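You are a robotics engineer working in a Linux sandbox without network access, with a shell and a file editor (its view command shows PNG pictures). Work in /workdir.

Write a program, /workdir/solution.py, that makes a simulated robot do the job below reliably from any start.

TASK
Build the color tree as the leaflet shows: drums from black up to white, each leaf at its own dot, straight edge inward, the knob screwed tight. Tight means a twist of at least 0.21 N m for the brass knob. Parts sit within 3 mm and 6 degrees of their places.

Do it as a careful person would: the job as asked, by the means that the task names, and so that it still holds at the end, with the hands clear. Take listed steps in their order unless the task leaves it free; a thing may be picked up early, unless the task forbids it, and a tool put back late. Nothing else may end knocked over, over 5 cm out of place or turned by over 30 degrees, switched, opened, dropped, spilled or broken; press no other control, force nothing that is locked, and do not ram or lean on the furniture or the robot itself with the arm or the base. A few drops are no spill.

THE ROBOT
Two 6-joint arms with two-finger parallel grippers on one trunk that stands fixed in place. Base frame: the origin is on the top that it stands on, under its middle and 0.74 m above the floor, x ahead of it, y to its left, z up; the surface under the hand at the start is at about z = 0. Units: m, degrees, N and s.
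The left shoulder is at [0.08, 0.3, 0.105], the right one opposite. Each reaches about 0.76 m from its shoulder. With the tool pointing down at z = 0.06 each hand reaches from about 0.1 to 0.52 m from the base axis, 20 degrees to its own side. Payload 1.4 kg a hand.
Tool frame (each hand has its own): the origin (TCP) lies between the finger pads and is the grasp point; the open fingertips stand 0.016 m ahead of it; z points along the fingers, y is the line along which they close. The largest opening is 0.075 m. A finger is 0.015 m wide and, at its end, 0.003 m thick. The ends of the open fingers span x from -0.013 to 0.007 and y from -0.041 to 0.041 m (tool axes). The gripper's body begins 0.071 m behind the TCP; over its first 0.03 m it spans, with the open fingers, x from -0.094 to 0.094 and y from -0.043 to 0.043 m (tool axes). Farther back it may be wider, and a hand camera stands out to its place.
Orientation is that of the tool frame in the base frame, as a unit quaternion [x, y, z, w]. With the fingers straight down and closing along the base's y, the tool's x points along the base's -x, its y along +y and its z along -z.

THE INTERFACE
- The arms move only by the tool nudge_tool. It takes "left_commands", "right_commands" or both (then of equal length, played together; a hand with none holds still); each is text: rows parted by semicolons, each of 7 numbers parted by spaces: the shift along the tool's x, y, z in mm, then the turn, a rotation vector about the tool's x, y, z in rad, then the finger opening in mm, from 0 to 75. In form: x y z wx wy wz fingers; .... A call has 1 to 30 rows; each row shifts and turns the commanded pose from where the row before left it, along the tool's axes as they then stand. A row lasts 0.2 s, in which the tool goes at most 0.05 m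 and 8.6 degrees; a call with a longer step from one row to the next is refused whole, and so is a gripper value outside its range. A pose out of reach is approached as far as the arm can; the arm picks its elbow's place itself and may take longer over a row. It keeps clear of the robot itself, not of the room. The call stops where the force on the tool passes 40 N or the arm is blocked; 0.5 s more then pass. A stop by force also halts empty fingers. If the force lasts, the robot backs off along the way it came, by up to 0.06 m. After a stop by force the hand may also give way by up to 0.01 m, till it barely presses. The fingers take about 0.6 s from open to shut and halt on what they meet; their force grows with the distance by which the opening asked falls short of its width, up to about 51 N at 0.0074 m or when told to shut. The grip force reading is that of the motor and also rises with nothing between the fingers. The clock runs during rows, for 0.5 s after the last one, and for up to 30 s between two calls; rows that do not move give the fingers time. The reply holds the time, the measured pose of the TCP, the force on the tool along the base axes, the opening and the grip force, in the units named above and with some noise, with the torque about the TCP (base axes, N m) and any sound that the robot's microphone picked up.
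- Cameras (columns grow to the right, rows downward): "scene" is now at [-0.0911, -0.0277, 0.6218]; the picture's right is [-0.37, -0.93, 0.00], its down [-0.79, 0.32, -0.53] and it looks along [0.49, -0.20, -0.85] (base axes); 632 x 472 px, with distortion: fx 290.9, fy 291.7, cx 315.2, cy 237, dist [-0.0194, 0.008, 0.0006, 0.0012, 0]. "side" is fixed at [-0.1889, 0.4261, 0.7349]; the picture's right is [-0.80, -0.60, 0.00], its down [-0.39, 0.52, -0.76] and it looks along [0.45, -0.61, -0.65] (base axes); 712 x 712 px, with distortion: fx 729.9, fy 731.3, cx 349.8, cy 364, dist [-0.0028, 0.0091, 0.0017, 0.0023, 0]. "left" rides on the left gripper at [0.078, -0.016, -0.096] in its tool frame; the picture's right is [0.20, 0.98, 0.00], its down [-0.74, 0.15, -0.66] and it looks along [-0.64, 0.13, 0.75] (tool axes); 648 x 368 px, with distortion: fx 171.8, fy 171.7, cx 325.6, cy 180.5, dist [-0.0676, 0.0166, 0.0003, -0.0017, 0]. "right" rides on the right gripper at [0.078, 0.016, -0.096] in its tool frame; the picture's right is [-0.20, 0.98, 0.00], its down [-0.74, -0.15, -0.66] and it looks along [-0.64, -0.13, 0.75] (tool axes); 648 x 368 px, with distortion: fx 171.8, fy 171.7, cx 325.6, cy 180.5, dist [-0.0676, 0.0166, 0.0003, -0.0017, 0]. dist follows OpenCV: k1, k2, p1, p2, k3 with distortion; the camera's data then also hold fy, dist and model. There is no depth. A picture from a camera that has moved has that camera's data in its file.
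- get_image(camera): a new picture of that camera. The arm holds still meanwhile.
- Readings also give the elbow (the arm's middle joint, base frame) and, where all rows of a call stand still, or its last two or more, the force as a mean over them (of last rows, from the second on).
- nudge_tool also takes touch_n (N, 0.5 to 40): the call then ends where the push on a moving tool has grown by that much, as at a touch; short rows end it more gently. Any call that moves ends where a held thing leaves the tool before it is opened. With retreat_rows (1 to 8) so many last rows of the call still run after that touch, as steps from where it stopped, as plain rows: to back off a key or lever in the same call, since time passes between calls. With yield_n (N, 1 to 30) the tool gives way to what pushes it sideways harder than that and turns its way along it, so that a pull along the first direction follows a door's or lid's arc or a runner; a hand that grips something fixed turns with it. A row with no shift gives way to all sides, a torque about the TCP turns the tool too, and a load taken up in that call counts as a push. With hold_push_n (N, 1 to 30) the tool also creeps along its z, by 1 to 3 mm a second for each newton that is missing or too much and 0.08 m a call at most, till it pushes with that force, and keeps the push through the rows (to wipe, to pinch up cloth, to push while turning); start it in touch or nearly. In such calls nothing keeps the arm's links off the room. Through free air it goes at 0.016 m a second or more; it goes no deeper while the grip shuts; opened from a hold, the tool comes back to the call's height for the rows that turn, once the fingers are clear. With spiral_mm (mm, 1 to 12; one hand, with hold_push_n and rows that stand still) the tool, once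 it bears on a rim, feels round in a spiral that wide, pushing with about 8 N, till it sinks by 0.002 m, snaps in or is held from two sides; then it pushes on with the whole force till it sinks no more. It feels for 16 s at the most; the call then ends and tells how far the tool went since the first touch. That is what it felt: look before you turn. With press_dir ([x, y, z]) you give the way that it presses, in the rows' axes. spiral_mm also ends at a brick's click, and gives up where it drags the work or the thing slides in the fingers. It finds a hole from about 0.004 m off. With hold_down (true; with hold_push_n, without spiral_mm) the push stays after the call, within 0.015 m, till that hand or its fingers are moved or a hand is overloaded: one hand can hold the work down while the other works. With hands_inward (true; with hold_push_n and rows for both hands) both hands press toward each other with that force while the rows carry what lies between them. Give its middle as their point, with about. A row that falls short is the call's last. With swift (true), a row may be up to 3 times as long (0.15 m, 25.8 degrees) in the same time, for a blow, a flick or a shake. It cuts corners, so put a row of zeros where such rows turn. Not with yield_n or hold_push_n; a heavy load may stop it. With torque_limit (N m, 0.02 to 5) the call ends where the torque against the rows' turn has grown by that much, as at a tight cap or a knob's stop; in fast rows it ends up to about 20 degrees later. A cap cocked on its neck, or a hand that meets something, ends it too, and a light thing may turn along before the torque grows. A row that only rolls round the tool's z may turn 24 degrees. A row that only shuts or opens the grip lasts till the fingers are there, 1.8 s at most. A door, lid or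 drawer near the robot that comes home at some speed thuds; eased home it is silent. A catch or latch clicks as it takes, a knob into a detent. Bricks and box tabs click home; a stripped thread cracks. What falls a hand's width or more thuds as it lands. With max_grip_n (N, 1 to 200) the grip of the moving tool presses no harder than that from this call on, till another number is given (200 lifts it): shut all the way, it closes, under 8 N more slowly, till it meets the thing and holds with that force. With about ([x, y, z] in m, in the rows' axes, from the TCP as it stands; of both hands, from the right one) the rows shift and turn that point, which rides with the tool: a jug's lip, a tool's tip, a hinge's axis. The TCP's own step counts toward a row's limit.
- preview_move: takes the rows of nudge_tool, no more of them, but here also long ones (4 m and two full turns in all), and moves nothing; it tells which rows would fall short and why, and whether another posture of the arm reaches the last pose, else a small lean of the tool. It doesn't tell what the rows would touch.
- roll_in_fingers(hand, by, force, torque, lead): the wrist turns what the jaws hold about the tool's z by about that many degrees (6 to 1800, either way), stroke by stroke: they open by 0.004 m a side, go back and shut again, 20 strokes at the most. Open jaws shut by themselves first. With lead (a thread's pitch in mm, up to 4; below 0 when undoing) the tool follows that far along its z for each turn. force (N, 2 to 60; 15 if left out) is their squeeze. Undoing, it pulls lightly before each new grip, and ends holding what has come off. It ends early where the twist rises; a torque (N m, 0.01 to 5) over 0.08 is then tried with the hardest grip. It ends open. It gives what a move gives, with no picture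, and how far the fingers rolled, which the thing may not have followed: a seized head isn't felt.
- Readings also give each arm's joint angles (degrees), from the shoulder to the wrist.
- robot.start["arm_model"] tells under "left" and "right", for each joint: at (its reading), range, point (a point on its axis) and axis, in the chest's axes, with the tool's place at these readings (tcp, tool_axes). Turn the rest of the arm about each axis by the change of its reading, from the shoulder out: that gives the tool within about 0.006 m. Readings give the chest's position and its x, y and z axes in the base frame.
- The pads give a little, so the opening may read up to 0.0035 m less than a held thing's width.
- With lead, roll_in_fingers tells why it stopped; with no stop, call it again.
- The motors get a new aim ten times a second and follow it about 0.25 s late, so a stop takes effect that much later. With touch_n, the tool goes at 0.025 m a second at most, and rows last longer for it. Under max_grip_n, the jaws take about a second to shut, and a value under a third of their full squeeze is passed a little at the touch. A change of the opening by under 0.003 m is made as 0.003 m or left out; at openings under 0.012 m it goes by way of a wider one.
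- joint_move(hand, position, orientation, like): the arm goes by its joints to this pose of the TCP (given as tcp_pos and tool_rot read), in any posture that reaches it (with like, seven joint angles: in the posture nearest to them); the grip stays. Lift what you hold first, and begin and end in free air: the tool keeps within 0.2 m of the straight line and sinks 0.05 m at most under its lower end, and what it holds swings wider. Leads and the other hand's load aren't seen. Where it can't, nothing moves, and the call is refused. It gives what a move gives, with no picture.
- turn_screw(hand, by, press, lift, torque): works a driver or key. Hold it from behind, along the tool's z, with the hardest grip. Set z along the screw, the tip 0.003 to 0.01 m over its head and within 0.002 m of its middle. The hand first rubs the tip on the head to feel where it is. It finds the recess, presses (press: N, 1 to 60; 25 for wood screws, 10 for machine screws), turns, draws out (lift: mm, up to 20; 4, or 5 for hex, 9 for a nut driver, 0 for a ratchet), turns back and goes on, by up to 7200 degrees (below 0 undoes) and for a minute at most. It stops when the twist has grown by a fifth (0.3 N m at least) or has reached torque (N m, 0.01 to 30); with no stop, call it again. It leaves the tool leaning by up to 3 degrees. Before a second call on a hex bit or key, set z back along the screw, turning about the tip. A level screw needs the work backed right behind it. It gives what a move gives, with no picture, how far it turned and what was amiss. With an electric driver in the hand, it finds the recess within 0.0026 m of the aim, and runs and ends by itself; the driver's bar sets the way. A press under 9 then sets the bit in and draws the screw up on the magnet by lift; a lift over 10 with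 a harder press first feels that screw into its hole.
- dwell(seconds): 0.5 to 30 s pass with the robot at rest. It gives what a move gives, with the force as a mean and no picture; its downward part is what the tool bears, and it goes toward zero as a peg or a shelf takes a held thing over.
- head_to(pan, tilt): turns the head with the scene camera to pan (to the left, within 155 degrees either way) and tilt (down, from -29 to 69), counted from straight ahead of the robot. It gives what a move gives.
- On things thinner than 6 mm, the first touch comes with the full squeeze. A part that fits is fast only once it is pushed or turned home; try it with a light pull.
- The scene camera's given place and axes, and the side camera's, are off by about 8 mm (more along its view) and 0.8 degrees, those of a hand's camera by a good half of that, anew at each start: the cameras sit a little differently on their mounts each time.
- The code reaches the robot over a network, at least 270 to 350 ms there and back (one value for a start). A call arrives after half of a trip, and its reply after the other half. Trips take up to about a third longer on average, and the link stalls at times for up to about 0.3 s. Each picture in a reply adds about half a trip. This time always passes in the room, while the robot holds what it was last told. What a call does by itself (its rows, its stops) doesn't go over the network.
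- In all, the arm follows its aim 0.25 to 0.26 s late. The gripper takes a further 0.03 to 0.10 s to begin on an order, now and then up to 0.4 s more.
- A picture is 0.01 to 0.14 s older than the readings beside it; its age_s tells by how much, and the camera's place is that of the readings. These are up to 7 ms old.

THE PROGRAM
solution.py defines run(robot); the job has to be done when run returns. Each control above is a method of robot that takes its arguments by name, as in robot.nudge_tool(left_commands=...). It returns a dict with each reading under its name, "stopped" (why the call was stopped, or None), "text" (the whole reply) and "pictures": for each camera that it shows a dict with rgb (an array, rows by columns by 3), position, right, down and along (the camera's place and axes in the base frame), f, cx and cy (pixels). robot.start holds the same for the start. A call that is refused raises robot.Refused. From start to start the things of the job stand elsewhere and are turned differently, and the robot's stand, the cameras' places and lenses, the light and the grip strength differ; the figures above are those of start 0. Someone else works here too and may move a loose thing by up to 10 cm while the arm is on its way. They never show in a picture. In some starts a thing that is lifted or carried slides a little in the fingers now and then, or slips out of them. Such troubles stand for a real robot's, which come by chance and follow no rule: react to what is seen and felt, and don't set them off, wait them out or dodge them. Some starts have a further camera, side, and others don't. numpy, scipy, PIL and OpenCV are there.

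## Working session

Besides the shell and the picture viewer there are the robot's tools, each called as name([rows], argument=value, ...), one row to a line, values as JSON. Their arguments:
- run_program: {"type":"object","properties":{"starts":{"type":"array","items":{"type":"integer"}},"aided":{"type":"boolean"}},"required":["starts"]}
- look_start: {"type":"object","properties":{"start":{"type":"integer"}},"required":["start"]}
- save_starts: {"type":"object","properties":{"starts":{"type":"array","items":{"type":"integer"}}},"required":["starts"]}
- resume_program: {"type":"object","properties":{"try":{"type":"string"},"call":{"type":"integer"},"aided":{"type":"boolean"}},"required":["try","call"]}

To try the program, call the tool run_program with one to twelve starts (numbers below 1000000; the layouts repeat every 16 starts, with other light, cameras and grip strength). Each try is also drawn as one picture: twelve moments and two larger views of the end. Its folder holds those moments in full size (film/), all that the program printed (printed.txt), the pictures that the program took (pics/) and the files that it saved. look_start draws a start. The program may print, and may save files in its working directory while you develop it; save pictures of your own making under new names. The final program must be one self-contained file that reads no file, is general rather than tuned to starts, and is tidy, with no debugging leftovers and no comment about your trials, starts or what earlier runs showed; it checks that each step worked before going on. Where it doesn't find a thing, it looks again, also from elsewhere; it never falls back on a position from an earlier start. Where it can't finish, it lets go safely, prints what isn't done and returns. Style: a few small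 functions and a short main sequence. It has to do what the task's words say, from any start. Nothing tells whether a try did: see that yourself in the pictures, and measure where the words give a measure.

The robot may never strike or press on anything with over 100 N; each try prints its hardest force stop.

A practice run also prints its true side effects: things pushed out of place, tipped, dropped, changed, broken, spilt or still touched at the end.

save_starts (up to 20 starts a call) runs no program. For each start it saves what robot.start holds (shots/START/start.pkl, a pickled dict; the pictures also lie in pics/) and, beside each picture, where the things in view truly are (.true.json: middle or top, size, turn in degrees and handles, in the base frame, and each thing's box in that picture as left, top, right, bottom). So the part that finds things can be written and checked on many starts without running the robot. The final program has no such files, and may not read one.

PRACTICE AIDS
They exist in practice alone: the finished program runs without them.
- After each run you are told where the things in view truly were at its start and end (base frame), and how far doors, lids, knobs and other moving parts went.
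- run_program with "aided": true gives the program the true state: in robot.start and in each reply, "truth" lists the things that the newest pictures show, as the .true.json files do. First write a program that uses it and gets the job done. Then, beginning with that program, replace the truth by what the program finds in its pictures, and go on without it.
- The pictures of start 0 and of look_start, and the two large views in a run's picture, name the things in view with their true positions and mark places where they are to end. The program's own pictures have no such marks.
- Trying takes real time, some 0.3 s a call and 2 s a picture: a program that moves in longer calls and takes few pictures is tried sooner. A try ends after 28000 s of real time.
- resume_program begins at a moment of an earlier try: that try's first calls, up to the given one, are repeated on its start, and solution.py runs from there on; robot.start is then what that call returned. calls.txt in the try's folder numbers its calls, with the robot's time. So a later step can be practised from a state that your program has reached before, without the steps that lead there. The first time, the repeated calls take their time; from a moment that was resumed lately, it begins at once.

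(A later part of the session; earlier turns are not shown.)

```bash
cd /workdir && cat src/h1_find.py src/h2_look.py src/h3_hand.py
```

```text
# ---------------------------------------------------------------- finding the things in a picture

OBLIQUE_EYE = np.array([.4, 0, .6])
LEAF_MIDDLE = np.array([CHIP_WIDTH, 0, LEAF_HEIGHT / 2])
FALLEN = spread([4, 7, 4], [5, 3, 5], LEAF_MIDDLE)


def scatter(tones):
    return np.abs(tones - np.median(tones, 1, keepdims=True)).sum(-1).mean(-1)


def tints(view, poses, points):
    """The two colour axes at a thing's points, with the grey table as white."""
    return (view.tones(poses, points) - view.white) * [0, 1, 1]


def likeness(view, poses, points, colour=WOOD):
    """From 0 to 1, how much the points have the hue of a colour."""
    tint, hue = tints(view, poses, points), unit(chroma(colour))
    return np.clip((tint @ hue - 1.5 * length(np.cross(tint, hue))) / .15, 0, 1)


def facing_eye(view, spots):
    return pose(spots, turn(Z, bearing(place(view.pose) - spots)))


def combined(poses, changes):
    return (poses[:, None] @ changes).reshape(-1, 4, 4)


def foot_chances(world, view):
    """Poses of the foot and their scores: first by its rim, then by the dots that its leaves leave in sight."""
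    poses = facing_eye(view, world.open_spots(view, .005, FOOT_TOP))
    rims = view.scan(Round(FOOT_RADIUS, FOOT_TOP, .001, 0, WOOD).outline(OBLIQUE_EYE), poses, .006)
    solids = [solid for name in world.on("foot") for solid in KIT[name].solids(world.belief.values[name])]
    poses = combined(poses[np.argsort(-rims)[:1]], flat(0, 0, np.arange(0, 360, 4)))
    shifts, dots = flat(*grid(*[np.arange(-.009, .01, .003)] * 2)), KIT["foot"].outline(None)[::2]
    scores = [view.scan(dots[~shadowed(apply(inv(where), place(view.pose)), dots[:, :3], solids)], where @ shifts, .004)
              for where in poses]
    return combined(poses, shifts), np.ravel(scores) + rims.max(initial=0) - .72


def leaflet_chances(world, view):
    poses = combined(pose(world.open_spots(view, .009)), flat(0, 0, np.arange(-24, 25, 4)))
    poses = poses[place(poses)[:, 0] > place(world.where("foot"))[0]]
    return poses, view.scan(KIT["leaflet"].outline(None), poses, .007) - .3


def holder_chances(world, view):
    (deep, wide), top = Holder.half, Holder.height
    fronts = pose(world.open_spots(view, .004, top))
    fronts = fronts[likeness(view, fronts, [(0, -.005, top), (0, .005, top)]).min(1) > .5]
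    poses = combined(fronts, flat(0, 0, np.arange(-60, 61, 3)) @ pose(X * (deep - .008)))
    poses = poses[likeness(view, poses, [(.009 - deep, y, top) for y in (-.08, -.04, .04, .08)]).mean(1) > .6]
    rim = np.vstack([line((-deep, -wide, 0), (-deep, wide, 0), -X, 8)]
                    + [line((-deep, side * wide, 0), (0, side * wide, 0), side * Y, 4) for side in (1, -1)])
    inner, outer = (np.array([likeness(view, poses, rim[:, :3] + way * rim[:, 6:9] + z * Z) for z in (0, top)])
                    for way in (-.005, .005))
    return poses, inner.mean((0, 2)) - outer.min(0).mean(1) - .68


def hole_mark(view, poses, part):
    """How much darker the middle of a part's top is than the rest of it."""
    top, middle = (view.tones(poses, ring(Z * part.height, radius, 8)[:, :3]) for radius in (.6 * part.radius, .002))
    return top[..., 0].min(1) - middle[..., 0].min(1)


def round_chances(world, view, name):
    """A drum is known by the dark hole in its plain top, the disc and the knob by their colour."""
    part = KIT[name]
    top = ring(Z * part.height, .6 * part.radius, 8)[:, :3]
    poses = facing_eye(view, world.open_spots(view, .003, part.height))
    mark = hole_mark(view, poses, part).clip(None, .7) if name in DRUMS else .7 * likeness(view, poses, top).mean(1)
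    poses, mark, outline = poses[mark > .1], mark[mark > .1], part.outline(OBLIQUE_EYE)
    around = outline[:32, :3] + .008 * outline[:32, 6:9]
    unrest = .5 * scatter(view.tones(poses, top)) + .4 * scatter(view.tones(poses, around) * [.3, 1, 1])
    amid_wood = likeness(view, poses, around).mean(1)
    return poses, view.scan(outline, poses, .0035) + .4 * (mark - amid_wood) - unrest - .6


def novelty(view, before, spots, radius):
    """How much the picture differs from an earlier one in a patch of that size at each spot."""
    points = np.vstack([ring(Z * radius, way * radius, count)[:, :3] for way, count in ((.3, 4), (.7, 12), (1.7, 16))])
    now, then = view.tones(pose(spots), points), before.tones(pose(spots), points)
    inner, outer = np.split(now - then, [16], 1)
    change = length(inner - np.median(outer, 1, keepdims=True)).clip(None, .3).mean(1)
    return change * (now.any(-1) & then.any(-1)).all(1)


def new_spots(world, view, name):
    """Where the scene camera sees something new on the table, near where a part was last seen."""
    radius, found = KIT[name].radius, []
    spots = world.open_spots(view, .004, radius)
    spots = spots[(length(spots - world.last_seen[name]) < .3) & ~world.hidden(view, spots + radius * Z, margin=.02)]
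    change = novelty(view, world.tidy_view, spots, radius)
    spots = spots[np.argsort(-change)[:(change > .15).sum()]]
    while len(spots) and len(found) < 10:
        found.append(spots[0])
        spots = spots[length(spots - spots[0]) > .025]
    return found


def fallen_chances(world, view, name):
    """A round part that has slipped out of a hand stands somewhere near; a drum may also lie on its side."""
    rests = [(np.eye(4), spread([4, 4, .2], .1))]
    if name in DRUMS:
        rests += [(flat(0, 0, angle) @ KIT[name].lying, rolled(name, 4, 10)) for angle in range(0, 180, 20)]
    if view.camera == "scene":
        world.leads = new_spots(world, view, name)
    fits = [view.fit(world.outline(view, name, pose(spot) @ rest), pose(spot) @ rest, doubt, 2)
            for spot in [world.last_seen[name], *world.leads] for rest, doubt in rests]
    poses = view.pose @ np.array([fit.seen for fit in fits])
    return poses, np.array([fit.score / max(fit.count, 45) - .3 for fit in fits])


def rolled(name, mm, degrees):
    return spread([mm, .2, mm], [.1, degrees, 0], KIT[name].middle)


def leaf_chances(world, view, hue):
    """A leaf that has slipped out of a hand lies on the table, on either face, and may be propped on something."""
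    leaf, spots = KIT[hue], world.open_spots(view, .005)
    spots = pose(spots[(spots[:, 1] > min(world.across) - .1) & (spots[:, 1] < max(world.across) + .1)])
    if not len(spots):
        return spots, np.zeros(0)
    inner, outer = (likeness(view, spots, ring(np.zeros(3), radius, 8)[:, :3], leaf.colour) for radius in (.015, .09))
    poses = combined(spots[np.argsort(outer.mean(1) - inner.mean(1))[:300]], flat(0, 0, np.arange(0, 360, 6)))
    face, along, across = grid([90, -90], [0, 12, -12], [0, 15, -15])
    rests = pose(turn=turn(X, face + along) @ turn(Z, across)) @ pose(-LEAF_MIDDLE)
    rests = raised(rests, LEAF_HALF - apply(rests, leaf.corners)[..., 2].min(1))
    outline = leaf.outline(Y)[::2]
    outline[:, [1, 7]] = 0
    scores = np.array([view.scan(outline, poses @ rest, .006) for rest in rests])
    poses = (poses[scores.argmax(1)] @ rests)[np.argsort(-scores.max(1))[:8]]
    fits = [view.fit(world.outline(view, hue, where), where, FALLEN) for where in poses]
    return poses, np.array([fit.score / max(fit.count, 70) - .24 for fit in fits])


def chances(world, view, name):
    """Poses at which the view may show a thing, and their scores, which are above 0 where it does."""
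    if isinstance(KIT[name], Round):
        poses, scores = round_chances(world, view, name)
        if name in world.handled and scores.max(initial=0) < .15:
            poses, scores = map(np.concatenate, zip((poses, scores), fallen_chances(world, view, name)))
        return poses, scores
    if name in HUES:
        return leaf_chances(world, view, name)
    return {"foot": foot_chances, "leaflet": leaflet_chances}.get(name, holder_chances)(world, view)


def adopt(world, view, name, where):
    """Believes that a thing is where a picture shows it, as far as that camera's pose can be trusted."""
    ground = flat(*place(where)[:2], yaw(where))
    seen = inv(view.pose) @ ground

    def on_table(get):
        eye = world.where(view.camera + " eye", get)
        ray = place(eye @ pose(place(seen))) - place(eye)
        spot = place(eye) - ray * place(eye)[..., 2:] / ray[..., 2:]
        return pose(spot, turn(Z, yaw(eye @ seen))) @ inv(ground) @ where

    world.add(name, where, spread(0, 0))
    world.belief.redefine(name, on_table)
    if tilt(where) < 45:
        world.belief.loosen(name, spread([3, 3, .2], [.1, .1, 0 if name in STACK else 2.5]))
    else:
        world.belief.loosen(name, FALLEN if name in HUES else rolled(name, 3, 8))
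    world.sight(view, name)
    if name == "foot":
        world.home = place(world.where(name))


def hue_votes(world, view):
    """For each place in the holders and each hue, how well the straight edge there shows that hue."""
    edge_points = line((0, 0, .02), (0, 0, .125), X, 20)[:, :3]
    leans, hues, votes = pose(turn=turn(X, np.arange(-6, 6.1, .5))), unit(chroma(list(HUES.values()))), []
    for holder, place_in_holder in LEAF_PLACES:
        stand = world.where(holder) @ place_in_holder
        shown = view.colours(apply(stand, edge_points))[1] & ~world.hidden(view, apply(stand, edge_points - .003 * X))
        tint = tints(view, stand @ leans, edge_points)[:, shown, None]
        likeness = (tint * hues).sum(-1) - length(np.cross(tint, hues))
        votes.append((np.maximum(likeness, 0) / (length(tint) + .15)).sum(1).max(0) / len(edge_points))
    return np.array(votes)


def name_leaves(world, votes):
    for hue, index in zip(HUES, linear_sum_assignment(-votes.T)[1]):
        holder, place_in_holder = LEAF_PLACES[index]
        world.add(hue, place_in_holder, spread([1, .4, .5], [3, 1, .5]), holder)


def missing(world):
    return [name for name in KIT if name not in world.parent]


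def recognise(world, view):
    """Adopts the missing things that a picture shows; the drums' names follow their brightness."""
    for name in missing(world):
        poses, scores = chances(world, view, name)
        if name in world.last_seen:
            scores = scores - .4 * np.maximum(length(place(poses) - world.last_seen[name]) - .2, 0)
        debug_chances(world, view, name, poses, scores)  #DBG
        if scores.max(initial=0) > 0:
            adopt(world, view, name, poses[scores.argmax()])
            if name in DRUMS:
                top = view.tones(world.where(name)[None], ring(Z * KIT[name].height, .011, 12)[:, :3])
                world.shade.setdefault(name, np.median(top[..., 0]) - view.white[0])
        elif name == "foot":
            return


# ---------------------------------------------------------------- looking and calibrating

def viewpoints(arm, spot, near, far, without=()):
    """Easy tool poses whose camera has a clear view of a spot."""
    uniform = arm.world.chance.uniform
    poses = tool(np.zeros(3), arm.facing(spot) + uniform(-60, 60, 800), uniform(10, 50, 800))
    rays = unit(np.c_[uniform(-.5, .5, 800), uniform(-.65, -.3, 800), np.ones(800)]) * uniform(near, far, (800, 1))
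    poses = pose(spot - place(poses @ arm.mount @ pose(rays))) @ poses
    poses = poses[(arm.ease(poses, arm.opening) > .6) & (place(poses)[:, 2] > .08)]
    poses = poses[arm.clearance(arm.solve(poses)) > .03]
    blocked = shadowed(spot, place(poses @ arm.mount), arm.world.solids(without))
    return poses[~blocked]


def fit_fingers(arm, view):
    view.free[2:-2, 2:-2] = 1
    arm.world.measure(view, arm.side, finger_outline(arm.width), spread(.3, .05), .3)
    arm.mask(view)


def check_foot(world):
    """What was learnt from the foot counts only if the scene camera still sees it in the same place."""
    if not any(world.sight(view, "foot", .25).good for view in scene_views(world)):
        raise Trouble("the foot has been moved")


def calibrate(world, arm):
    """Learns the arm's errors from its fingers and from the foot's dots, seen from five different sides."""
    arm.other.rest()
    poses = viewpoints(arm, place(world.where("foot")) + Z * FOOT_TOP, .2, .3, ["foot"])
    angles, tried, good = arm.solve(poses), [], 0
    while good < 5:
        if len(tried) == min(10, len(poses)):
            raise Trouble("the %s camera does not make out the foot" % arm.side)
        best = np.argmax(length(angles[:, None] - tried).min(1) if tried else -length(angles - arm.angles))
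        tried.append(angles[best])
        arm.opening = (.03, .075)[len(tried) % 2]
        arm.travel(poses[best])
        view = world.look(arm.side)
        fit_fingers(arm, view)
        if world.sight(view, "foot").good:
            good += 1
        else:
            check_foot(world)
    check_foot(world)


def scene_views(world):
    """Pictures of the whole table, with the arms and the head turned another way for each."""
    for swing, pan in ((0, 0), (45, -20), (-45, 20)):
        for arm in world.arms.values():
            arm.rest(swing)
        world.robot.head_to(pan=pan, tilt=62)
        yield world.look("scene")


def hand_views(world):
    """Closer pictures of the table around each arm's base."""
    for heading in (0, -70, 70, 130):
        for arm in world.arms.values():
            spot = arm_base(arm.side) * [1, 1, 0] + turn(Z, -heading * SIDE[arm.side]) @ X * .15
            arm.other.rest()
            poses = viewpoints(arm, spot, .2, .35)
            if len(poses):
                arm.travel(poses[unit(place(poses @ arm.mount) - spot)[:, 2].argmax()])
                yield world.look(arm.side)


def search(world, names, views):
    """Looks through the views until the named things are found."""
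    while set(names) & set(missing(world)):
        view = next(views, None)
        if view is None:
            raise Defeat("cannot find the " + ", ".join(title(name) for name in missing(world)))
        recognise(world, view)
    if names:
        world.fence_in()


def views_nearest_first(world):
    return itertools.chain(map(world.look, {world.camera: 0, "scene": 0}), scene_views(world), hand_views(world))


def confirm(world, name):
    """Makes sure that a part is where it is believed to be, by one of the first few views."""
    if not any(world.sight(view, name, .19).good for view in itertools.islice(views_nearest_first(world), 5)):
        world.forget(name)
        raise Trouble("the %s is not in its place" % title(name))


def sort_drums(world):
    """Gives the drums their names by their brightness."""
    for a, b in itertools.combinations(DRUMS, 2):
        if world.shade[a] > world.shade[b]:
            world.swap(a, b)
            world.shade[a], world.shade[b] = world.shade[b], world.shade[a]


def read_hues(world):
    """Names the leaves anew, from the scene camera and from a close look at each holder."""
    world.tidy_view = next(scene_views(world))
    votes = hue_votes(world, world.tidy_view)
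    for holder in HOLDERS:
        spot = apply(world.where(holder), (-.025, 0, .07))
        arm = min(world.arms.values(), key=lambda arm: length(spot - arm_base(arm.side)))
        arm.other.rest()
        poses = viewpoints(arm, spot, .15, .25, world.on(holder))
        if len(poses):
            arm.travel(poses[(unit(spot - place(poses @ arm.mount)) @ world.where(holder)[:3, 0]).argmax()])
            view = world.look(arm.side)
            if not world.sight(view, holder).good:
                world.forget(holder)
                raise Trouble("the %s is not where it was" % holder)
            votes += 2 * hue_votes(world, view)
    note("votes", (votes * 100).round())  #DBG
    name_leaves(world, votes)


# ---------------------------------------------------------------- handing things over

LETTING_GO = .025


def holder_of(world, name):
    return world.arms.get(world.parent[name])


def close_in(arm, name, local, ways):
    """Comes to a grip on a thing in steps, with a look before and after each."""
    world = arm.world
    for way in [*ways, None]:
        view = world.look(arm.side)
        if holder_of(world, name):
            world.sight(view, name)
        else:
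            world.expect(view, world.parent[name] or name)
        if way is not None:
            arm.go(backed(world.where(name) @ local, way))
    note("grip", name, mm(inv(world.where(name) @ local) @ arm.tool()))  #DBG
    arm.reach(world.where(name) @ local)


def peering(arm, grips):
    """Tool poses behind and beside grips on a thing, from which the hand's camera sees its face."""
    return grips @ pose((0, -.04 * SIDE[arm.side], -.085))


def meeting_places(giver, name, held, width, grip):
    """Poses of a thing in free air at which the giver's grip on it and the other hand's both suit, the best first."""
    taker, uniform, count = giver.other, giver.world.chance.uniform, 50000
    spots = np.c_[uniform(.12, .38, count), uniform(-.2, .2, count), uniform(.1, .34, count)]
    rolls = flat(0, 0, uniform(-110, 110, count) * (width > TAB_WIDTH / 2))
    poses = tool(spots, uniform(-120, 120, count), uniform(10, 105, count)) @ rolls @ inv(grip)
    poses = poses[np.minimum(slack(giver.solve(poses @ held)), slack(taker.solve(poses @ grip))) > 12][:600]
    giving, taking, load = poses @ held, poses @ grip, carried(name, inv(held))
    ease = np.min([giver.ease(giving, width, [name], load), taker.ease(taking, 0, [name], carried(name, inv(grip))),
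                   giver.ease(backed(giving, .05), width + LETTING_GO, [name], NO_BALLS),
                   taker.ease(backed(taking, .085), KIT[name].opening, [name], NO_BALLS),
                   taker.ease(peering(taker, taking), KIT[name].opening, [name], NO_BALLS)], 0)
    between = ball_gap(*giver.body(giver.solve(giving), width), *taker.body(taker.solve(taking), KIT[name].opening))
    gaps = giver.clearance(giver.solve(giving), width, load, [name], REST)
    score = ease + 20 * np.minimum(gaps, .04) + 2 * place(taking) @ (X - Z)
    fine = (ease > .3) & (between > .002)
    note("meeting", fine.sum(), ease[fine].max(initial=0), between[fine].min(initial=9))  #DBG
    return poses[fine][np.argsort(-score[fine])]


def resight(arm, name):
    """Looks how the thing lies in the hand now, for it may have slid."""
    arm.allow_slide(2.5)
    for camera in ("scene", arm.side):
        arm.world.sight(arm.world.look(camera), name, .2)


def hand_over(giver, name, local):
    world, taker, held = giver.world, giver.other, inv(giver.world.belief.values[name])
    taker.rest()
    places = meeting_places(giver, name, held, giver.width, local)
    if not len(places):
        raise Trouble("no place for the hands to meet")
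    giver.travel(places[0] @ held)
    resight(giver, name)
    taker.opening = KIT[name].opening
    taker.travel(peering(taker, world.where(name) @ local))
    world.belief.loosen(taker.side, spread(2, .3))
    giver.allow_slide(1)
    close_in(taker, name, local, (.085, .03, 0))
    taker.take_hold(name, KIT[name].span)
    giver.grip(giver.width + LETTING_GO)
    giver.go(backed(giver.tool(), .05), settle=False)
    world.sight(world.look(giver.side), name)
    giver.rest()


def best_handover(giver, name, held, width):
    """The grip for the other hand that leaves the most places to meet at, and their number."""
    grips = [opposite_grip(held)] if name in HUES else end_grips(name, held)
    counts = [len(meeting_places(giver, name, held, width, grip)) for grip in grips]
    return grips[np.argmax(counts)], max(counts)


def relay(giver, name):
    hand_over(giver, name, best_handover(giver, name, inv(giver.world.belief.values[name]), giver.width)[0])


def gathering_plans(world, name, where):
    """The grips on a lying thing as (score, arm, grip, width, middle), also those that the robot may not allow."""
    grips = edge_grips(name, where) if name in HUES else side_grips(name)
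    for arm, (liking, grip, width, middle) in itertools.product(world.arms.values(), grips):
        ends = np.array([where @ grip, backed(where @ grip, .07)])
        with world.daring():
            possible = arm.ease(ends, width + LETTING_GO, [name], NO_BALLS).min() > 0
        if possible:
            yield min(*arm.ease(ends, width + LETTING_GO, [name], NO_BALLS), .6) + liking, arm, grip, width, middle


def gathering_grip(world, name):
    """The best arm and grip for a lying thing; a leaf has to be handed over from it."""
    where = world.where(name)
    for _, arm, grip, width, middle in sorted(gathering_plans(world, name, where), key=lambda plan: -plan[0]):
        arm.opening = min(width + LETTING_GO, .075)
        if (name in DRUMS or best_handover(arm, name, grip, width)[1] > 1) and arm.may_approach(where @ grip, .07):
            return arm, grip, width, middle
    raise Trouble("no arm reaches the " + title(name))


def gather(world, name):
    """Picks up a thing that has fallen over; for a leaf, the fingertips rest on the table."""
    arm, grip, width, middle = gathering_grip(world, name)
    say("gather", name, arm.side, middle[2], mm(world.where(name) @ grip)[:3], 180 - tilt(world.where(name) @ grip))  #DBG
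    arm.travel(backed(world.where(name) @ grip, .07))
    close_in(arm, name, backed(grip, .015), (.02, 0))
    arm.go(backed(world.where(name) @ grip, -.006), settle=False, step=.004)
    arm.take_hold(name, width, middle)
    arm.go(raised(arm.tool(), .06), settle=False, step=.008)
    resight(arm, name)
    return arm
```

```bash
cd /workdir && cat src/j_leaves.py src/z_main.py
```

```text
# ---------------------------------------------------------------- the leaves

LEAN_IN, LIFT = 8, .01
LOW_GRIP = tool((.011, 0, .036), 0, 120)
SLOT_GUESSES = place(flat([0, 2.5, 2, 2, 5, 2, 2, -3], [0, 0, 3, -3, 0, 5.5, -5.5, 0])) / 1000


def top_grip(lean):
    return tool((.016, 0, .118), 0, lean)


def outer_grip(hue):
    """The grip on a leaf's stepped side, with no corner so deep in the jaws that it blocks them."""
    grip = tool((.052, 0, .073), 180, 52)
    return backed(grip, max(0, -apply(inv(grip), KIT[hue].corners)[:, 2].min() - .046))


def opposite_grip(grip):
    """A grip at a leaf's other end, which leaves its stepped side free."""
    return top_grip(42) if place(grip)[2] < LEAF_HEIGHT / 2 else LOW_GRIP


def edge_grips(hue, where):
    """Grips on the two edges of a lying leaf, at its tab or its top row, as (liking, grip, width, middle)."""
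    lying, top = pose(turn=turn(X, 90 * np.sign(where[2, 1]))), KIT[hue].widths[-1]
    ends = (TAB_WIDTH, (CHIP_WIDTH, 0, .003)), (top, (top / 2, 0, LEAF_HEIGHT - .008))
    for (width, middle), lean, heading in itertools.product(ends, range(-20, 31, 10), (90, -90)):
        if width < .065:
            grip = inv(lying) @ tool(apply(lying, middle), heading, lean) @ pose((.0015, 0, -.0145))
            yield -abs(lean + 5) / 250 - 10 * width, grip, width, middle


def fetching_lean(arm, hue):
    """The lean at which an arm can draw a leaf out of its holder, or None."""
    for lean in (42, 50, 58, 65, 35):
        grip = arm.world.where(hue) @ top_grip(lean)
        if arm.ease(np.array([grip, raised(grip, .035), backed(grip, .06)]), 0, [hue]).min() > .1:
            return lean


def take_leaf(arm, hue, local):
    """Draws a leaf out of the slot in which it stands."""
    arm.other.rest()
    arm.opening = Leaf.opening
    arm.travel(arm.world.where(hue) @ local @ pose((.02, 0, -.065)))
    close_in(arm, hue, local, (.035, 0))
    arm.take_hold(hue, Leaf.span)
    arm.go(raised(arm.tool(), .035), settle=False, step=.008)
    arm.go(pose(.02 * Z - .05 * unit(arm.tool()[:3, 2] * [1, 1, 0])) @ arm.tool(), settle=False)


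def over_slot(world, hue, out, up, lean=0, angle=0):
    """A leaf's pose off its slot, leaning outward about its tab's outer corner; each miss moves the aim a little."""
    corner, guess = pose(TAB_OUTER * X), SLOT_GUESSES[world.misses % len(SLOT_GUESSES)]
    return (world.where("foot") @ flat(0, 0, angle) @ seat(hue) @ pose(guess + (out, 0, up))
            @ corner @ pose(turn=turn(Y, lean)) @ inv(corner))


def press_leaf(arm, hue, force, out, up, lean=0):
    """Presses a leaf toward a pose over its slot with a force (outward, up); tells where its tab's corner got to."""
    world = arm.world
    held, goal = world.belief.values[hue], over_slot(world, hue, out, up, lean)
    arm.press(goal @ inv(held), force[0] * unit(goal[:3, 0] * [1, 1, 0]) + force[1] * Z, apply(held, .03 * X))
    corner = apply(inv(over_slot(world, hue, 0, 0)) @ world.where(hue), TAB_OUTER * X) - TAB_OUTER * X
    note({8: "corner" if out < 0 else "slid", 0: "upright" if up > .005 else "down" if force[1] else "eased"}[lean], hue, corner * 1000)  #DBG
    return corner[[0, 2]]


def insert(arm, hue):
    """The tab's outer corner goes in first and feels for the slot's end; then the leaf is righted and sunk."""
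    world = arm.world
    tool_at = lambda out, up: over_slot(world, hue, out, up, LEAN_IN) @ inv(world.belief.values[hue])
    arm.other.rest()
    arm.travel(tool_at(.035, .045))
    resight(arm, hue)
    for out, up in ((.01, .028), (-.002, .020), (-.002, .020)):
        view = world.look(arm.side)
        world.expect(view, "foot")
        world.sight(view, hue)
        arm.go(tool_at(out, up))
    press_leaf(arm, hue, (0, -.5), -.002, .011, LEAN_IN)
    out = np.clip(press_leaf(arm, hue, (.4, -1.2), .001, .011, LEAN_IN)[0] - .001, -.002, .003)
    press_leaf(arm, hue, (0, -2), out, .011)
    sink(arm, hue, out)


def sink(arm, hue, out):
    """Presses a leaf upright to the bottom of its slot, lets it go and looks how it stands."""
    world = arm.world
    out, up = press_leaf(arm, hue, (0, -3), out, 0)
    if up > .005:
        say("miss", hue, world.misses, debug_leaf(world.look(arm.side), hue))  #DBG
        world.misses += 1
        arm.go(over_slot(world, hue, .01, .035, LEAN_IN) @ inv(world.belief.values[hue]))
        raise Trouble("the %s leaf missed its slot" % hue)
    press_leaf(arm, hue, (0, 0), out, min(up, 0))
    world.misses = 0
    world.add(hue, seat(hue), spread([1, .4, 1], [2.5, 3.5, .7]), "foot")
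    arm.grip(.02)
    arm.go(backed(arm.tool(), .06), settle=False)
    view = world.look(arm.side)
    world.expect(view, "foot")
    note("set", hue, misfit(world, hue) * 1000, mm(inv(seat(hue)) @ world.belief.values[hue]), debug_leaf(view, hue))  #DBG


def straighten(arm, hue):
    """Takes hold of a leaf that leans in its slot and stands it upright."""
    say("retake", hue, misfit(arm.world, hue) * 1000)  #DBG
    arm.world.retakes[hue] += 1
    arm.other.rest()
    arm.opening = .02
    arm.travel(backed(over_slot(arm.world, hue, 0, 0) @ outer_grip(hue), .06))
    close_in(arm, hue, outer_grip(hue), (.035, 0))
    arm.take_hold(hue, Leaf.span)
    sink(arm, hue, 0)


def gets_directly(arm, hue):
    """Whether an arm can get a leaf by its stepped side with no more than one handover."""
    world, holder = arm.world, holder_of(arm.world, hue)
    if holder:
        by_stepped_side = apply(inv(world.belief.values[hue]), -.1 * Z)[0] > .05
        return (holder is arm) == by_stepped_side
    return world.parent[hue] == "foot" or fetching_lean(arm.other, hue)


def plant(world, hue, setter):
    """Brings a leaf into its slot; the arm that sets it has to hold it by its stepped side."""
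    if world.parent[hue] == "foot":
        return straighten(setter, hue)
    if not holder_of(world, hue):
        arm = setter.other if fetching_lean(setter.other, hue) else setter
        take_leaf(arm, hue, top_grip(fetching_lean(arm, hue)))
    if not gets_directly(setter, hue):
        return relay(holder_of(world, hue), hue)
    if not setter.load:
        hand_over(setter.other, hue, outer_grip(hue))
    insert(setter, hue)


def misfit(world, hue):
    """How far the middle of a leaf in the foot leans outward or sideways; the drums keep it from leaning in."""
    middle = KIT[hue].corners.max(0) / 2
    out, side, _ = apply(inv(seat(hue)) @ world.belief.values[hue], middle) - middle
    return np.hypot(max(out, 0), side)


def leaves_to_set(world):
    """The leaves that are not yet in the foot or lean in it, in the leaflet's steps; one in a hand comes first."""
    due = lambda hue: world.parent[hue] != "foot" or misfit(world, hue) > .0022 and world.retakes[hue] < 2
    steps = [[hue for hue in HUES if holder_of(world, hue)]] + [list(filter(due, step)) for step in LEAF_STEPS]
    return [step for step in steps if step]


# ---------------------------------------------------------------- turning the foot, so that a slot faces an arm

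def setting_ease(arm, hue, angles):
    """How easily an arm sets a leaf once the foot is turned by each of the angles."""
    world, grip = arm.world, outer_grip(hue)
    seated = over_slot(world, hue, 0, 0, 0, angles) @ grip
    leaning = [over_slot(world, hue, out, up, LEAN_IN, angles) @ grip for out, up in ((.035, .045), (0, .013))]
    stages = seated, backed(seated, .06), *leaning
    return np.min([arm.ease(poses, .02, [hue, *world.on("foot")], NO_BALLS) for poses in stages], 0)


def next_leaf(world):
    """The leaf to set next, the arm to set it, and the turn of the foot after which the most leaves can follow."""
    angles, steps, options = np.arange(-180, 180, 4), leaves_to_set(world), {}
    for hue in itertools.chain(*steps):
        eases = {arm: setting_ease(arm, hue, angles) for arm in world.arms.values()}
        eases = {arm: np.where(angles, np.minimum(np.roll(ease, 2), np.roll(ease, -2)).clip(None, ease), ease)
                 for arm, ease in eases.items()}
        direct = {arm: ease for arm, ease in eases.items() if gets_directly(arm, hue)}
        options[hue] = {arm: ease for arm, ease in direct.items() if ease.max() > .3} or direct and eases
    score, going = -np.abs(angles) / 300, True
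    best = {hue: np.max([*eases.values(), angles * 0], 0) for hue, eases in options.items()}
    for step in steps:
        score = score + going * sum((best[hue] > .15) * (1 + .3 * best[hue]) for hue in step)
        going = going & np.all([best[hue] > .15 for hue in step], 0)
    index = np.argmax(score + 99 * ((angles == 0) & (score > 1)))
    hue = max(steps[0], key=lambda hue: best[hue][index])
    if best[hue][index] <= .15:
        raise Trouble("no arm can set the %s leaf" % hue)
    return hue, max(options[hue], key=lambda arm: options[hue][arm][index]), angles[index]


def free_leaf(world, hue):
    """Turns the foot, whose leaves are in the way of the hands, and takes a leaf out of its holder."""
    turn_foot(world, 60)
    for arm in world.arms.values():
        if fetching_lean(arm, hue):
            return take_leaf(arm, hue, top_grip(fetching_lean(arm, hue)))
    raise Trouble("no arm reaches the %s leaf" % hue)


def rod_grip(spot, heading, lean):
    return backed(tool(spot + Z * (ROD_TOP - .011), heading, lean), .01)


def bear_foot(arm, path):
    """Moves with the foot in the fingers; where it gets out of them, it has to be looked for."""
    if not arm.finish(path, True, trust=0) or arm.width < .004:
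        arm.world.forget("foot")
        raise Trouble("the rod slipped out of the fingers")


def lift_foot(arm, heading, lean):
    """Takes the rod by its tip and pulls the harder, the less the foot has risen."""
    world = arm.world
    grip = lambda: rod_grip(place(world.where("foot")), heading, lean)
    arm.other.rest()
    arm.opening = .03
    arm.travel(raised(grip(), .03))
    world.expect(world.look(arm.side), "foot")
    arm.go(grip())
    arm.reach(grip())
    arm.grip(0)
    if not .004 < arm.width < .011:
        raise Trouble("the fingers missed the rod")
    for _ in range(4):
        bear_foot(arm, arm.pressing(raised(grip(), LIFT), world.weight * Z, .01 * Z))
        lacking = LIFT - place(arm.tool())[2] + place(grip())[2]
        note("lift", world.weight, (place(arm.tool()) - place(grip())) * 1000)  #DBG
        if abs(lacking) < .003:
            break
        world.weight = min(world.weight + 300 * lacking, 20)


def turn_foot(world, angle):
    """Lifts the foot a little and turns it by the angle, or by a part of it."""
    arm, lean, heading, angle = plan_stroke(world, lambda *way: rod_grip(place(world.where("foot")), *way), angle)
    note("stroke", arm.side, lean, heading, angle, mm(world.where("foot")))  #DBG
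    lift_foot(arm, heading, lean)
    shares = np.linspace(0, 1, int(abs(angle) / 4) + 6)
    spots = place(blend(world.where("foot"), pose(world.home), shares)) + LIFT * Z
    bear_foot(arm, arm.straining(rod_grip(spots, heading + angle * shares, lean), world.weight * Z, .01 * Z))
    arm.press(rod_grip(world.home, heading + angle, lean), 0 * Z)
    spot = apply(arm.tool(), .01 * Z) * [1, 1, 0]
    world.belief.values["foot"] = flat(*spot[:2], yaw(world.where("foot")) + angle)
    world.belief.loosen("foot", spread([4, 4, 0], [0, 0, 6]))
    for part in world.on("foot"):
        world.belief.loosen(part, spread([.3, .3, 0], [1.5, .5, 0]))
    arm.grip(.03)
    arm.go(raised(arm.tool(), .03), settle=False)
    view = world.look(arm.side)
    world.expect(view, "foot")
    note("turned", angle, world.weight, (place(world.where("foot")) - world.home) * 1000, yaw(world.where("foot")), view.truth.get("color tree foot"))  #DBG


# ---------------------------------------------------------------- the job

FURNISHINGS = ["foot", "leaflet", *HOLDERS]


def back_off(world):
    """Opens each empty hand and draws it back from whatever it is near; a load is lifted off what it touches."""
    for arm in sorted(world.arms.values(), key=lambda arm: bool(arm.load)):
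        with contextlib.suppress(Trouble):
            if arm.load:
                balls = carried(arm.load, world.where(arm.load))
                if (distance(balls[:, :3], world.solids([arm.load])) < balls[:, 3]).any():
                    arm.go(raised(arm.tool(), .035), settle=False)
            elif arm.clearance(arm.angles) < .015:
                arm.grip(max(arm.opening, min(arm.width + .015, .075)))
                arm.go(backed(arm.tool(), .05), settle=False)


def persist(world, step, *arguments, needs=KIT):
    """Does a step; after trouble it backs off, looks for what is lost, and goes on from what then holds."""
    world.wariness = world.troubles = 0
    while True:
        try:
            search(world, needs, views_nearest_first(world))
            return step(world, *arguments)
        except (Trouble, world.robot.Refused) as trouble:
            note("TROUBLE", str(trouble)[:90])  #DBG
            print("Trouble:", trouble)
            back_off(world)
            world.troubles += 1
            if world.troubles >= 8:
                raise Defeat(trouble)


def raise_hands(world):
    for arm in world.arms.values():
        arm.go(tool(place(arm.tool()) * [1, 1, 0] + .24 * Z, arm.facing(place(arm.tool())), 35), False, .03)


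def get_bearings(world):
    """Finds the things and learns the robot's errors, from scratch."""
    world.unlearn()
    name_leaves(world, np.eye(len(HUES)))
    search(world, FURNISHINGS, scene_views(world))
    for arm in world.arms.values():
        calibrate(world, arm)


def survey(world):
    persist(world, raise_hands, needs=[])
    persist(world, get_bearings, needs=[])
    persist(world, read_hues, needs=FURNISHINGS)
    persist(world, sort_drums)


def leaf_step(world):
    """Sets the next leaf, or turns the foot toward where it can be set; a fallen leaf is picked up first."""
    for hue in HUES:
        if not world.parent[hue]:
            gather(world, hue)
        if holder_of(world, hue) and holder_of(world, hue).holds_edges():
            relay(holder_of(world, hue), hue)
    due = leaves_to_set(world)[0]
    if not any(gets_directly(arm, hue) for arm in world.arms.values() for hue in due):
        return free_leaf(world, due[0])
    hue, setter, angle = next_leaf(world)
    note("next", hue, setter.side, angle)  #DBG
    if angle:
        turn_foot(world, angle)
    else:
        plant(world, hue, setter)


def set_leaves(world):
    world.home = place(world.where("foot"))
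    for _ in range(50):
        if not leaves_to_set(world):
            return
        persist(world, leaf_step)
    raise Defeat("the leaves do not all go in")


def clear_hands(world):
    for arm in world.arms.values():
        if arm.load:
            set_down(arm)
    for arm in world.arms.values():
        arm.rest()


def report(world):
    undone = ["the %s is not in its place" % title(name) for name in [*STACK, *HUES]
              if world.parent.get(name) != "foot" or name in HUES and misfit(world, name) > .003]
    undone += [] if world.tight else ["the knob is not tight"]
    print("Not done: " + "; ".join(undone) if undone else "The colour tree is built.")


def run(robot):
    world = World(robot)
    try:
        survey(world)
        note("surveyed", debug_survey(world))  #DBG
        for drum in DRUMS:
            persist(world, stack, drum)
        set_leaves(world)
        persist(world, stack, "disc")
        persist(world, stack, "knob")
        persist(world, tighten)
    except Defeat as defeat:
        print("Giving up:", defeat)
    with contextlib.suppress(Defeat):
        persist(world, clear_hands, needs=[])
    debug_end(world)  #DBG
    report(world)
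```

```bash
cd /workdir && cat src/i_rounds.py
```

```text
# ---------------------------------------------------------------- the drums, the disc and the knob

PINCH, SLANTS = np.array([0, 0, .013]), np.arange(-110, 111, 10)
THREAD_PITCH, TIGHT, KNOB_OPENING = .00125, .42, .045


def pinch(name, spot, heading, lean):
    """Tool poses that pinch a round part standing at the spot, the fingertips clear of what it stands on."""
    lowest = .002 + .003 * np.cos(np.radians(lean)) + .007 * np.abs(np.sin(np.radians(lean)))
    return raised(tool(spot, heading, lean), np.maximum(lowest, KIT[name].height / 2 - .002)) @ pose(-PINCH)


def pinch_ease(arm, name, spot, leans):
    """How easily an arm pinches a part on the table or the rod, by lean and by the heading's slant."""
    lean, slant = grid(leans, SLANTS)
    poses, without = pinch(name, spot, arm.facing(spot) + slant, lean), [name]
    ends = poses, backed(poses, .06)
    if spot[2] > FOOT_TOP:
        ends, without = (raised(poses, .025), raised(poses, -.025)), ["foot", *STACK]
    ease = np.min([arm.ease(end, KIT[name].opening, without, NO_BALLS) for end in ends], 0)
    return np.where(ease > 0, ease * (1 - np.abs(slant) / 400), ease).reshape(len(leans), -1)


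def ranked(world, spot, leans, scores_for):
    """The pinches with a score above 0 as (score, arm, heading, lean), the best first."""
    plans = [(score, arm, arm.facing(spot) + slant, lean) for arm in world.arms.values()
             for score, lean, slant in zip(scores_for(arm).ravel(), *grid(leans, SLANTS)) if score > 0]
    return sorted(plans, key=lambda plan: world.whim() - plan[0])


def carrying_pinches(world, name, spot):
    """The pinches with which a part at the spot can go straight onto the rod."""
    leans, liking = np.arange(5, 46, 5), {"black": 40, "dark grey": 40}.get(name, 20)

    def scores_for(arm):
        at_rod = pinch_ease(arm, name, apply(world.where("foot"), Z * ROD_TOP), leans).max(1, keepdims=True)
        ease = np.minimum(pinch_ease(arm, name, spot, leans), at_rod)
        return (ease > .15) * (ease + 1 - np.abs(leans[:, None] - liking) / 60)

    return ranked(world, spot, leans, scores_for)


def awkward_pinches(world, name, spot):
    """Any pinches for a part at the spot, also those so near the robot that it may not allow them."""
    leans = np.arange(-55, 46, 5)
    scores = {arm: pinch_ease(arm, name, spot, leans) for arm in world.arms.values()}
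    with world.daring():
        for arm in scores:
            scores[arm] = (pinch_ease(arm, name, spot, leans) > 0) * (scores[arm] + 2 - np.abs(leans[:, None]) / 200)
    return ranked(world, spot, leans, scores.get)


def first_allowed(name, spot, pinches):
    for _, arm, heading, lean in pinches:
        arm.opening = KIT[name].opening
        if arm.may_approach(pinch(name, spot, heading, lean)):
            note("carry", name, _, arm.side, lean, heading)  #DBG
            return arm, heading, lean
        note("barred", name, _, arm.side, lean, heading)  #DBG


def doubt_drum(world, view, name):
    """How much better than its own the outline of the next lighter drum fits, which differs in height."""
    where = world.where(name)
    doubt = 2 * (world.belief.doubt(world.between(view.camera + " eye", name)) + spread(1.5, .4))
    own, other = (view.fit(KIT[drum].outline(apply(inv(where), place(view.pose))), where, doubt).match
                  for drum in DRUMS[DRUMS.index(name):][:2])
    note("twin", name, own, other)  #DBG
    return other - own


def take_round(name, arm, heading, lean):
    world, doubt = arm.world, 0
    grip = lambda: pinch(name, place(world.where(name)), heading, lean)
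    arm.travel(backed(grip(), .06))
    for way in (.025, 0):
        view = world.look(arm.side)
        if name in DRUMS[:-1]:
            doubt += doubt_drum(world, view, name)
        world.belief.loosen(name, spread([2, 2, 0], 0))
        world.expect(view, name, .2)
        arm.go(backed(grip(), way))
    if name in DRUMS[:-1]:
        lighter = DRUMS[DRUMS.index(name) + 1]
        if doubt > .06 + .5 * abs(world.shade[lighter] - world.shade[name]):
            world.swap(name, lighter)
            raise Trouble("two drums were mixed up")
    world.expect(world.look(arm.side), name, .12)
    arm.reach(grip())
    facing_hand = flat(0, 0, heading - yaw(world.where(name)))
    world.belief.redefine(name, lambda get: get(name) @ facing_hand)
    arm.take_hold(name, KIT[name].span)
    world.sight(world.look(arm.side), name)
    arm.go(raised(backed(arm.tool(), .035), .02), settle=False)


def holding(arm, spot, heading):
    """The tool poses that hold the part in the hand upright with its underside at a spot."""
    back = inv(arm.world.belief.values[arm.load])
    return pose(spot, turn(Z, heading - bearing(np.cross(back[:3, 1], Z)))) @ back


def set_down(arm, suits=lambda where: True, aims=(holding,)):
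    """Puts the part in the hand on the nearest free spot of the table that suits."""
    world, name = arm.world, arm.load
    spots = place(flat(*grid(np.arange(.14, .39, .03), np.arange(min(world.across), max(world.across), .03))))
    spots = spots[distance(spots, world.solids([name])) > .05]
    spots = spots[np.argsort(length(spots - place(arm.tool())) + .2 * world.whim(len(spots)))]
    opening = arm.width + .02
    for aim, spot in itertools.product(aims, spots):
        poses = aim(arm, spot + .001 * Z, arm.facing(spot) + SLANTS[np.argsort(np.abs(SLANTS))])
        ease = np.minimum(arm.ease(poses, opening, [name], NO_BALLS), arm.ease(backed(poses, .04), opening))
        goal = poses[ease.argmax()] if ease.max(initial=0) > .3 else None
        if goal is not None and suits(goal @ world.belief.values[name]) and arm.may_approach(goal, .04):
            arm.travel(backed(goal, .04))
            arm.press(goal, 0 * Z)
            world.add(name, flat(*spot[:2], yaw(world.where(name))), spread([3, 3, .2], [.1, .1, 0]))
            arm.grip(opening)
            return arm.go(backed(arm.tool(), .06), settle=False)
    raise Trouble("no room to set down the " + title(name))


def fetch_round(world, name):
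    """Takes a part so that it can go on the rod; from an awkward place it is first moved to an easier one."""
    for _ in range(3):
        spot = place(world.where(name))
        plan = first_allowed(name, spot, carrying_pinches(world, name, spot)[:12])
        if plan:
            return take_round(name, *plan)
        plan = first_allowed(name, spot, awkward_pinches(world, name, spot)[:200])
        say("aside", name, plan and (plan[0].side, round(plan[1]), plan[2]))  #DBG
        if not plan:
            break
        take_round(name, *plan)
        set_down(plan[0], lambda where: any(other[0] > 1 for other in carrying_pinches(world, name, place(where))))
        confirm(world, name)
    raise Trouble("no arm reaches the " + title(name))


def on_axis(arm, height, heading):
    return holding(arm, apply(arm.world.where("foot"), Z * height), heading)


def easy_headings(arm, poses_for, least=.3):
    """The longest unbroken run of headings at which the arm works at the rod's tip with ease."""
    headings = arm.facing(place(arm.world.where("foot"))) + np.arange(-90, 91, 5)
    ease = np.min([arm.ease(raised(poses_for(headings), up), .045, ["foot", *STACK], NO_BALLS) for up in (0, .025)], 0)
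    breaks = np.flatnonzero(ease < np.clip(ease.max() / 2, least, .3))
    return max((part[1:] for part in np.split(np.r_[0, headings], 1 + breaks)), key=len)


def onto_rod(arm, heading):
    """Feels for the rod's tip with the hole of the part in the hand, in widening rings; tells whether it went on."""
    world, name = arm.world, arm.load
    rings = [ring(np.zeros(3), radius, count)[:, :3] for radius, count in ((0, 1), (.0027, 5), (.005, 9))]
    arm.travel(on_axis(arm, ROD_TOP + .025, heading))
    for shift in pose(np.vstack(rings)):
        arm.allow_slide(2)
        for height in (.006, .004):
            view = world.look(arm.side)
            world.expect(view, "foot")
            world.sight(view, name)
            arm.go(shift @ on_axis(arm, ROD_TOP + height, heading))
        arm.press(shift @ on_axis(arm, ROD_TOP - .007, heading), -Z, PINCH)
        note("onto", name, mm(world.between("foot", name)()))  #DBG
        spot = place(world.between("foot", name)())
        if spot[2] < ROD_TOP - .003 and length(spot[:2]) < .007:
            return True
        say("missed rod", name, mm(world.between("foot", name)())[:3])  #DBG
        arm.go(on_axis(arm, ROD_TOP + .012, heading))
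    return False


def thread(arm):
    """Threads the part in the hand onto the rod and lets it go as low as the hand can."""
    world, name = arm.world, arm.load
    headings = easy_headings(arm, lambda headings: on_axis(arm, ROD_TOP, headings), -.1)
    if not len(headings) or not onto_rod(arm, headings.mean()):
        set_down(arm)
        raise Trouble("the %s does not go onto the rod" % title(name))
    lowest = ROD_TOP - .065 / np.cos(np.radians(180 - tilt(arm.tool()))) - KIT[name].height / 2
    with contextlib.suppress(Trouble):
        arm.go(on_axis(arm, max(lowest, landing(name)) + .001, headings.mean()), settle=name == "knob", step=.008)
    note("low", name, (place(arm.tool()) * 1000).round())  #DBG
    world.add(name, pose(Z * landing(name)), spread([.5, .5, 1], .5), "foot")
    arm.grip(KIT[name].span + .012)
    arm.go(raised(arm.tool(), ROD_TOP + .04 - place(arm.tool())[2]), settle=False)


def side_grips(name):
    """Grips on a lying drum as (liking, grip, width, middle); slanted ones across it can stand it up again."""
    part = KIT[name]
    for lean, heading in itertools.product(range(-45, 46, 15), range(0, 360, 90)):
        grip = inv(part.lying) @ tool(Z * (part.radius + .002), heading, lean) @ pose(-PINCH)
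        across = heading % 180 > 0
        yield across * (lean not in (0, 15)) + lean / 500, grip, part.span if across else part.height, part.middle


def touching(least, most, arm, spot, headings):
    """Tool poses at which the drum in the hand touches the table at a spot, its axis so many degrees off level."""
    part, poses = KIT[arm.load], tool(np.zeros(3), *grid(headings, np.arange(-45, 46, 5)))
    drums = poses @ arm.world.belief.values[arm.load]
    slope = np.abs(tilt(drums) - 90)
    height = part.radius * np.cos(np.radians(slope)) + part.height / 2 * np.sin(np.radians(slope))
    poses = pose(spot + np.outer(height, Z) - apply(drums, part.middle)) @ poses
    return poses[(slope >= least) & (slope <= most)]


def lies(world, name):
    """Whether a drum is on its side, on the table or for the hand that would carry it to the rod."""
    lean = tool(np.zeros(3), 0, 25) if holder_of(world, name) else np.eye(4)
    return name in DRUMS and tilt(lean @ world.belief.values[name]) > 30


def stand_up(world, name):
    """Tips a lying drum so far that it settles on an end; if need be, it is first laid in an easier place."""
    suits = lambda where: abs(where[2, 2]) > .5 or any(plan[0] > 1.3 for plan in gathering_plans(world, name, where))
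    for _ in range(3):
        if lies(world, name):
            arm = holder_of(world, name) or gather(world, name)
            set_down(arm, suits, [functools.partial(touching, *slopes) for slopes in ((70, 90), (53, 70), (0, 5))])
            world.forget(name)
            search(world, [name], views_nearest_first(world))
    if lies(world, name):
        raise Trouble("the %s does not stand up" % title(name))


def end_grips(name, held):
    """Pinches on the free end of a part, with the jaws crosswise to those that hold it."""
    return KIT[name].flipped @ pinch(name, np.zeros(3), *grid(bearing(held[:3, 1]) + np.array([0, 180]), [15, 30]))


def right_way_up(world, name):
    """A fallen knob may have its bore on top; it is then turned over by passing it to the other hand."""
    for _ in range(3):
        arm = holder_of(world, name)
        if world.belief.values[name][2, 2] > 0:
            world.belief.redefine(name, lambda get: get(name) @ KIT[name].flipped)
        if name != "knob" or hole_mark(world.look(arm.side), world.where(name)[None], KIT[name]) < .4:
            return arm
        relay(arm, name)
    raise Trouble("the %s is not the right way up" % title(name))


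def stack(world, name):
    """Brings a drum, the disc or the knob onto the rod."""
    stand_up(world, name)
    if not world.parent[name]:
        fetch_round(world, name)
    if holder_of(world, name):
        thread(right_way_up(world, name))
    confirm(world, name)


def plan_stroke(world, grip, angle):
    """The free arm, lean and first heading for the longest part of a turn about the rod, and that part."""
    plans = []
    for arm, lean in itertools.product(world.arms.values(), range(20, 46, 5)):
        easy = easy_headings(arm, lambda headings: grip(headings, lean))
        if len(easy) > 2 and not arm.load:
            part = np.clip(angle, -np.ptp(easy), np.ptp(easy))
            far = length(place(world.where("foot")) - arm_base(arm.side))
            score = abs(part) + .1 * np.ptp(easy) - .2 * lean - 200 * far + 30 * world.whim()
            plans.append((score, arm, lean, easy.mean() - part / 2, part))
    if not plans:
        raise Trouble("no arm can work at the rod's tip")
    return max(plans, key=lambda plan: plan[0])[1:]


def twist(arm, grip, headings):
    """One stroke on the knob; once it may bear on the disc, the twist is read every few degrees."""
    world = arm.world
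    arm.reach(grip(headings[0]))
    arm.grip(0)
    if abs(arm.width - KIT["knob"].span + .0015) > .003:
        raise Trouble("the fingers missed the knob")
    path = arm.straining(grip(headings), -1.5 * Z, PINCH)
    seated = landing("knob") - THREAD_PITCH * world.wound / 360 <= seat_height("knob")
    for part in np.array_split(path[1:], len(path) - 1 if seated else 1):
        done = arm.play(np.vstack([part, part[-1:]]))
        world.tight = arm.moment[2] > TIGHT
        note("step", arm.moment[2], arm.force, arm.width * 1000)  #DBG
        if world.tight or not done:
            break
    turned = wrap(headings[0] - bearing(np.cross(arm.tool()[:3, 1], Z)))
    world.wound += turned
    height = max(landing("knob") - THREAD_PITCH * world.wound / 360, seat_height("knob"))
    world.add("knob", pose(Z * height), spread([.5, .5, 1], .5), "foot")
    arm.go(grip(headings[0] - turned), settle=False)
    arm.grip(KNOB_OPENING)
    note("twist", turned, world.wound, world.tight)  #DBG
    return turned


def tighten(world):
    """Turns the knob, grip after grip, till it holds against a twist well above the one asked for."""
    knob_grip = lambda headings, lean: pinch("knob", place(world.where("knob")), headings, lean)
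    arm, lean, heading, swing = plan_stroke(world, knob_grip, -90)
    grip = lambda headings: knob_grip(headings, lean)
    say("tighten", arm.side, lean, heading, swing)  #DBG
    arm.other.rest()
    arm.opening = KNOB_OPENING
    arm.travel(raised(grip(heading), .03))
    for _ in range(2):
        world.expect(world.look(arm.side), "foot")
        arm.go(grip(heading))
    while not world.tight:
        if world.wound > 7.5 * 360:
            raise Defeat("the knob does not get tight")
        turned = twist(arm, grip, np.linspace(heading, heading + swing, 19))
        if turned < 1 and not world.tight:
            raise Trouble("the knob does not turn")
        arm.finish(arm.solve(grip(np.linspace(heading - turned, heading, 15))), True)
    say("tight", world.wound, arm.moment[2])  #DBG
    debug_probe(arm, grip, heading)  #DBG
    arm.go(raised(arm.tool(), .03), settle=False)
```

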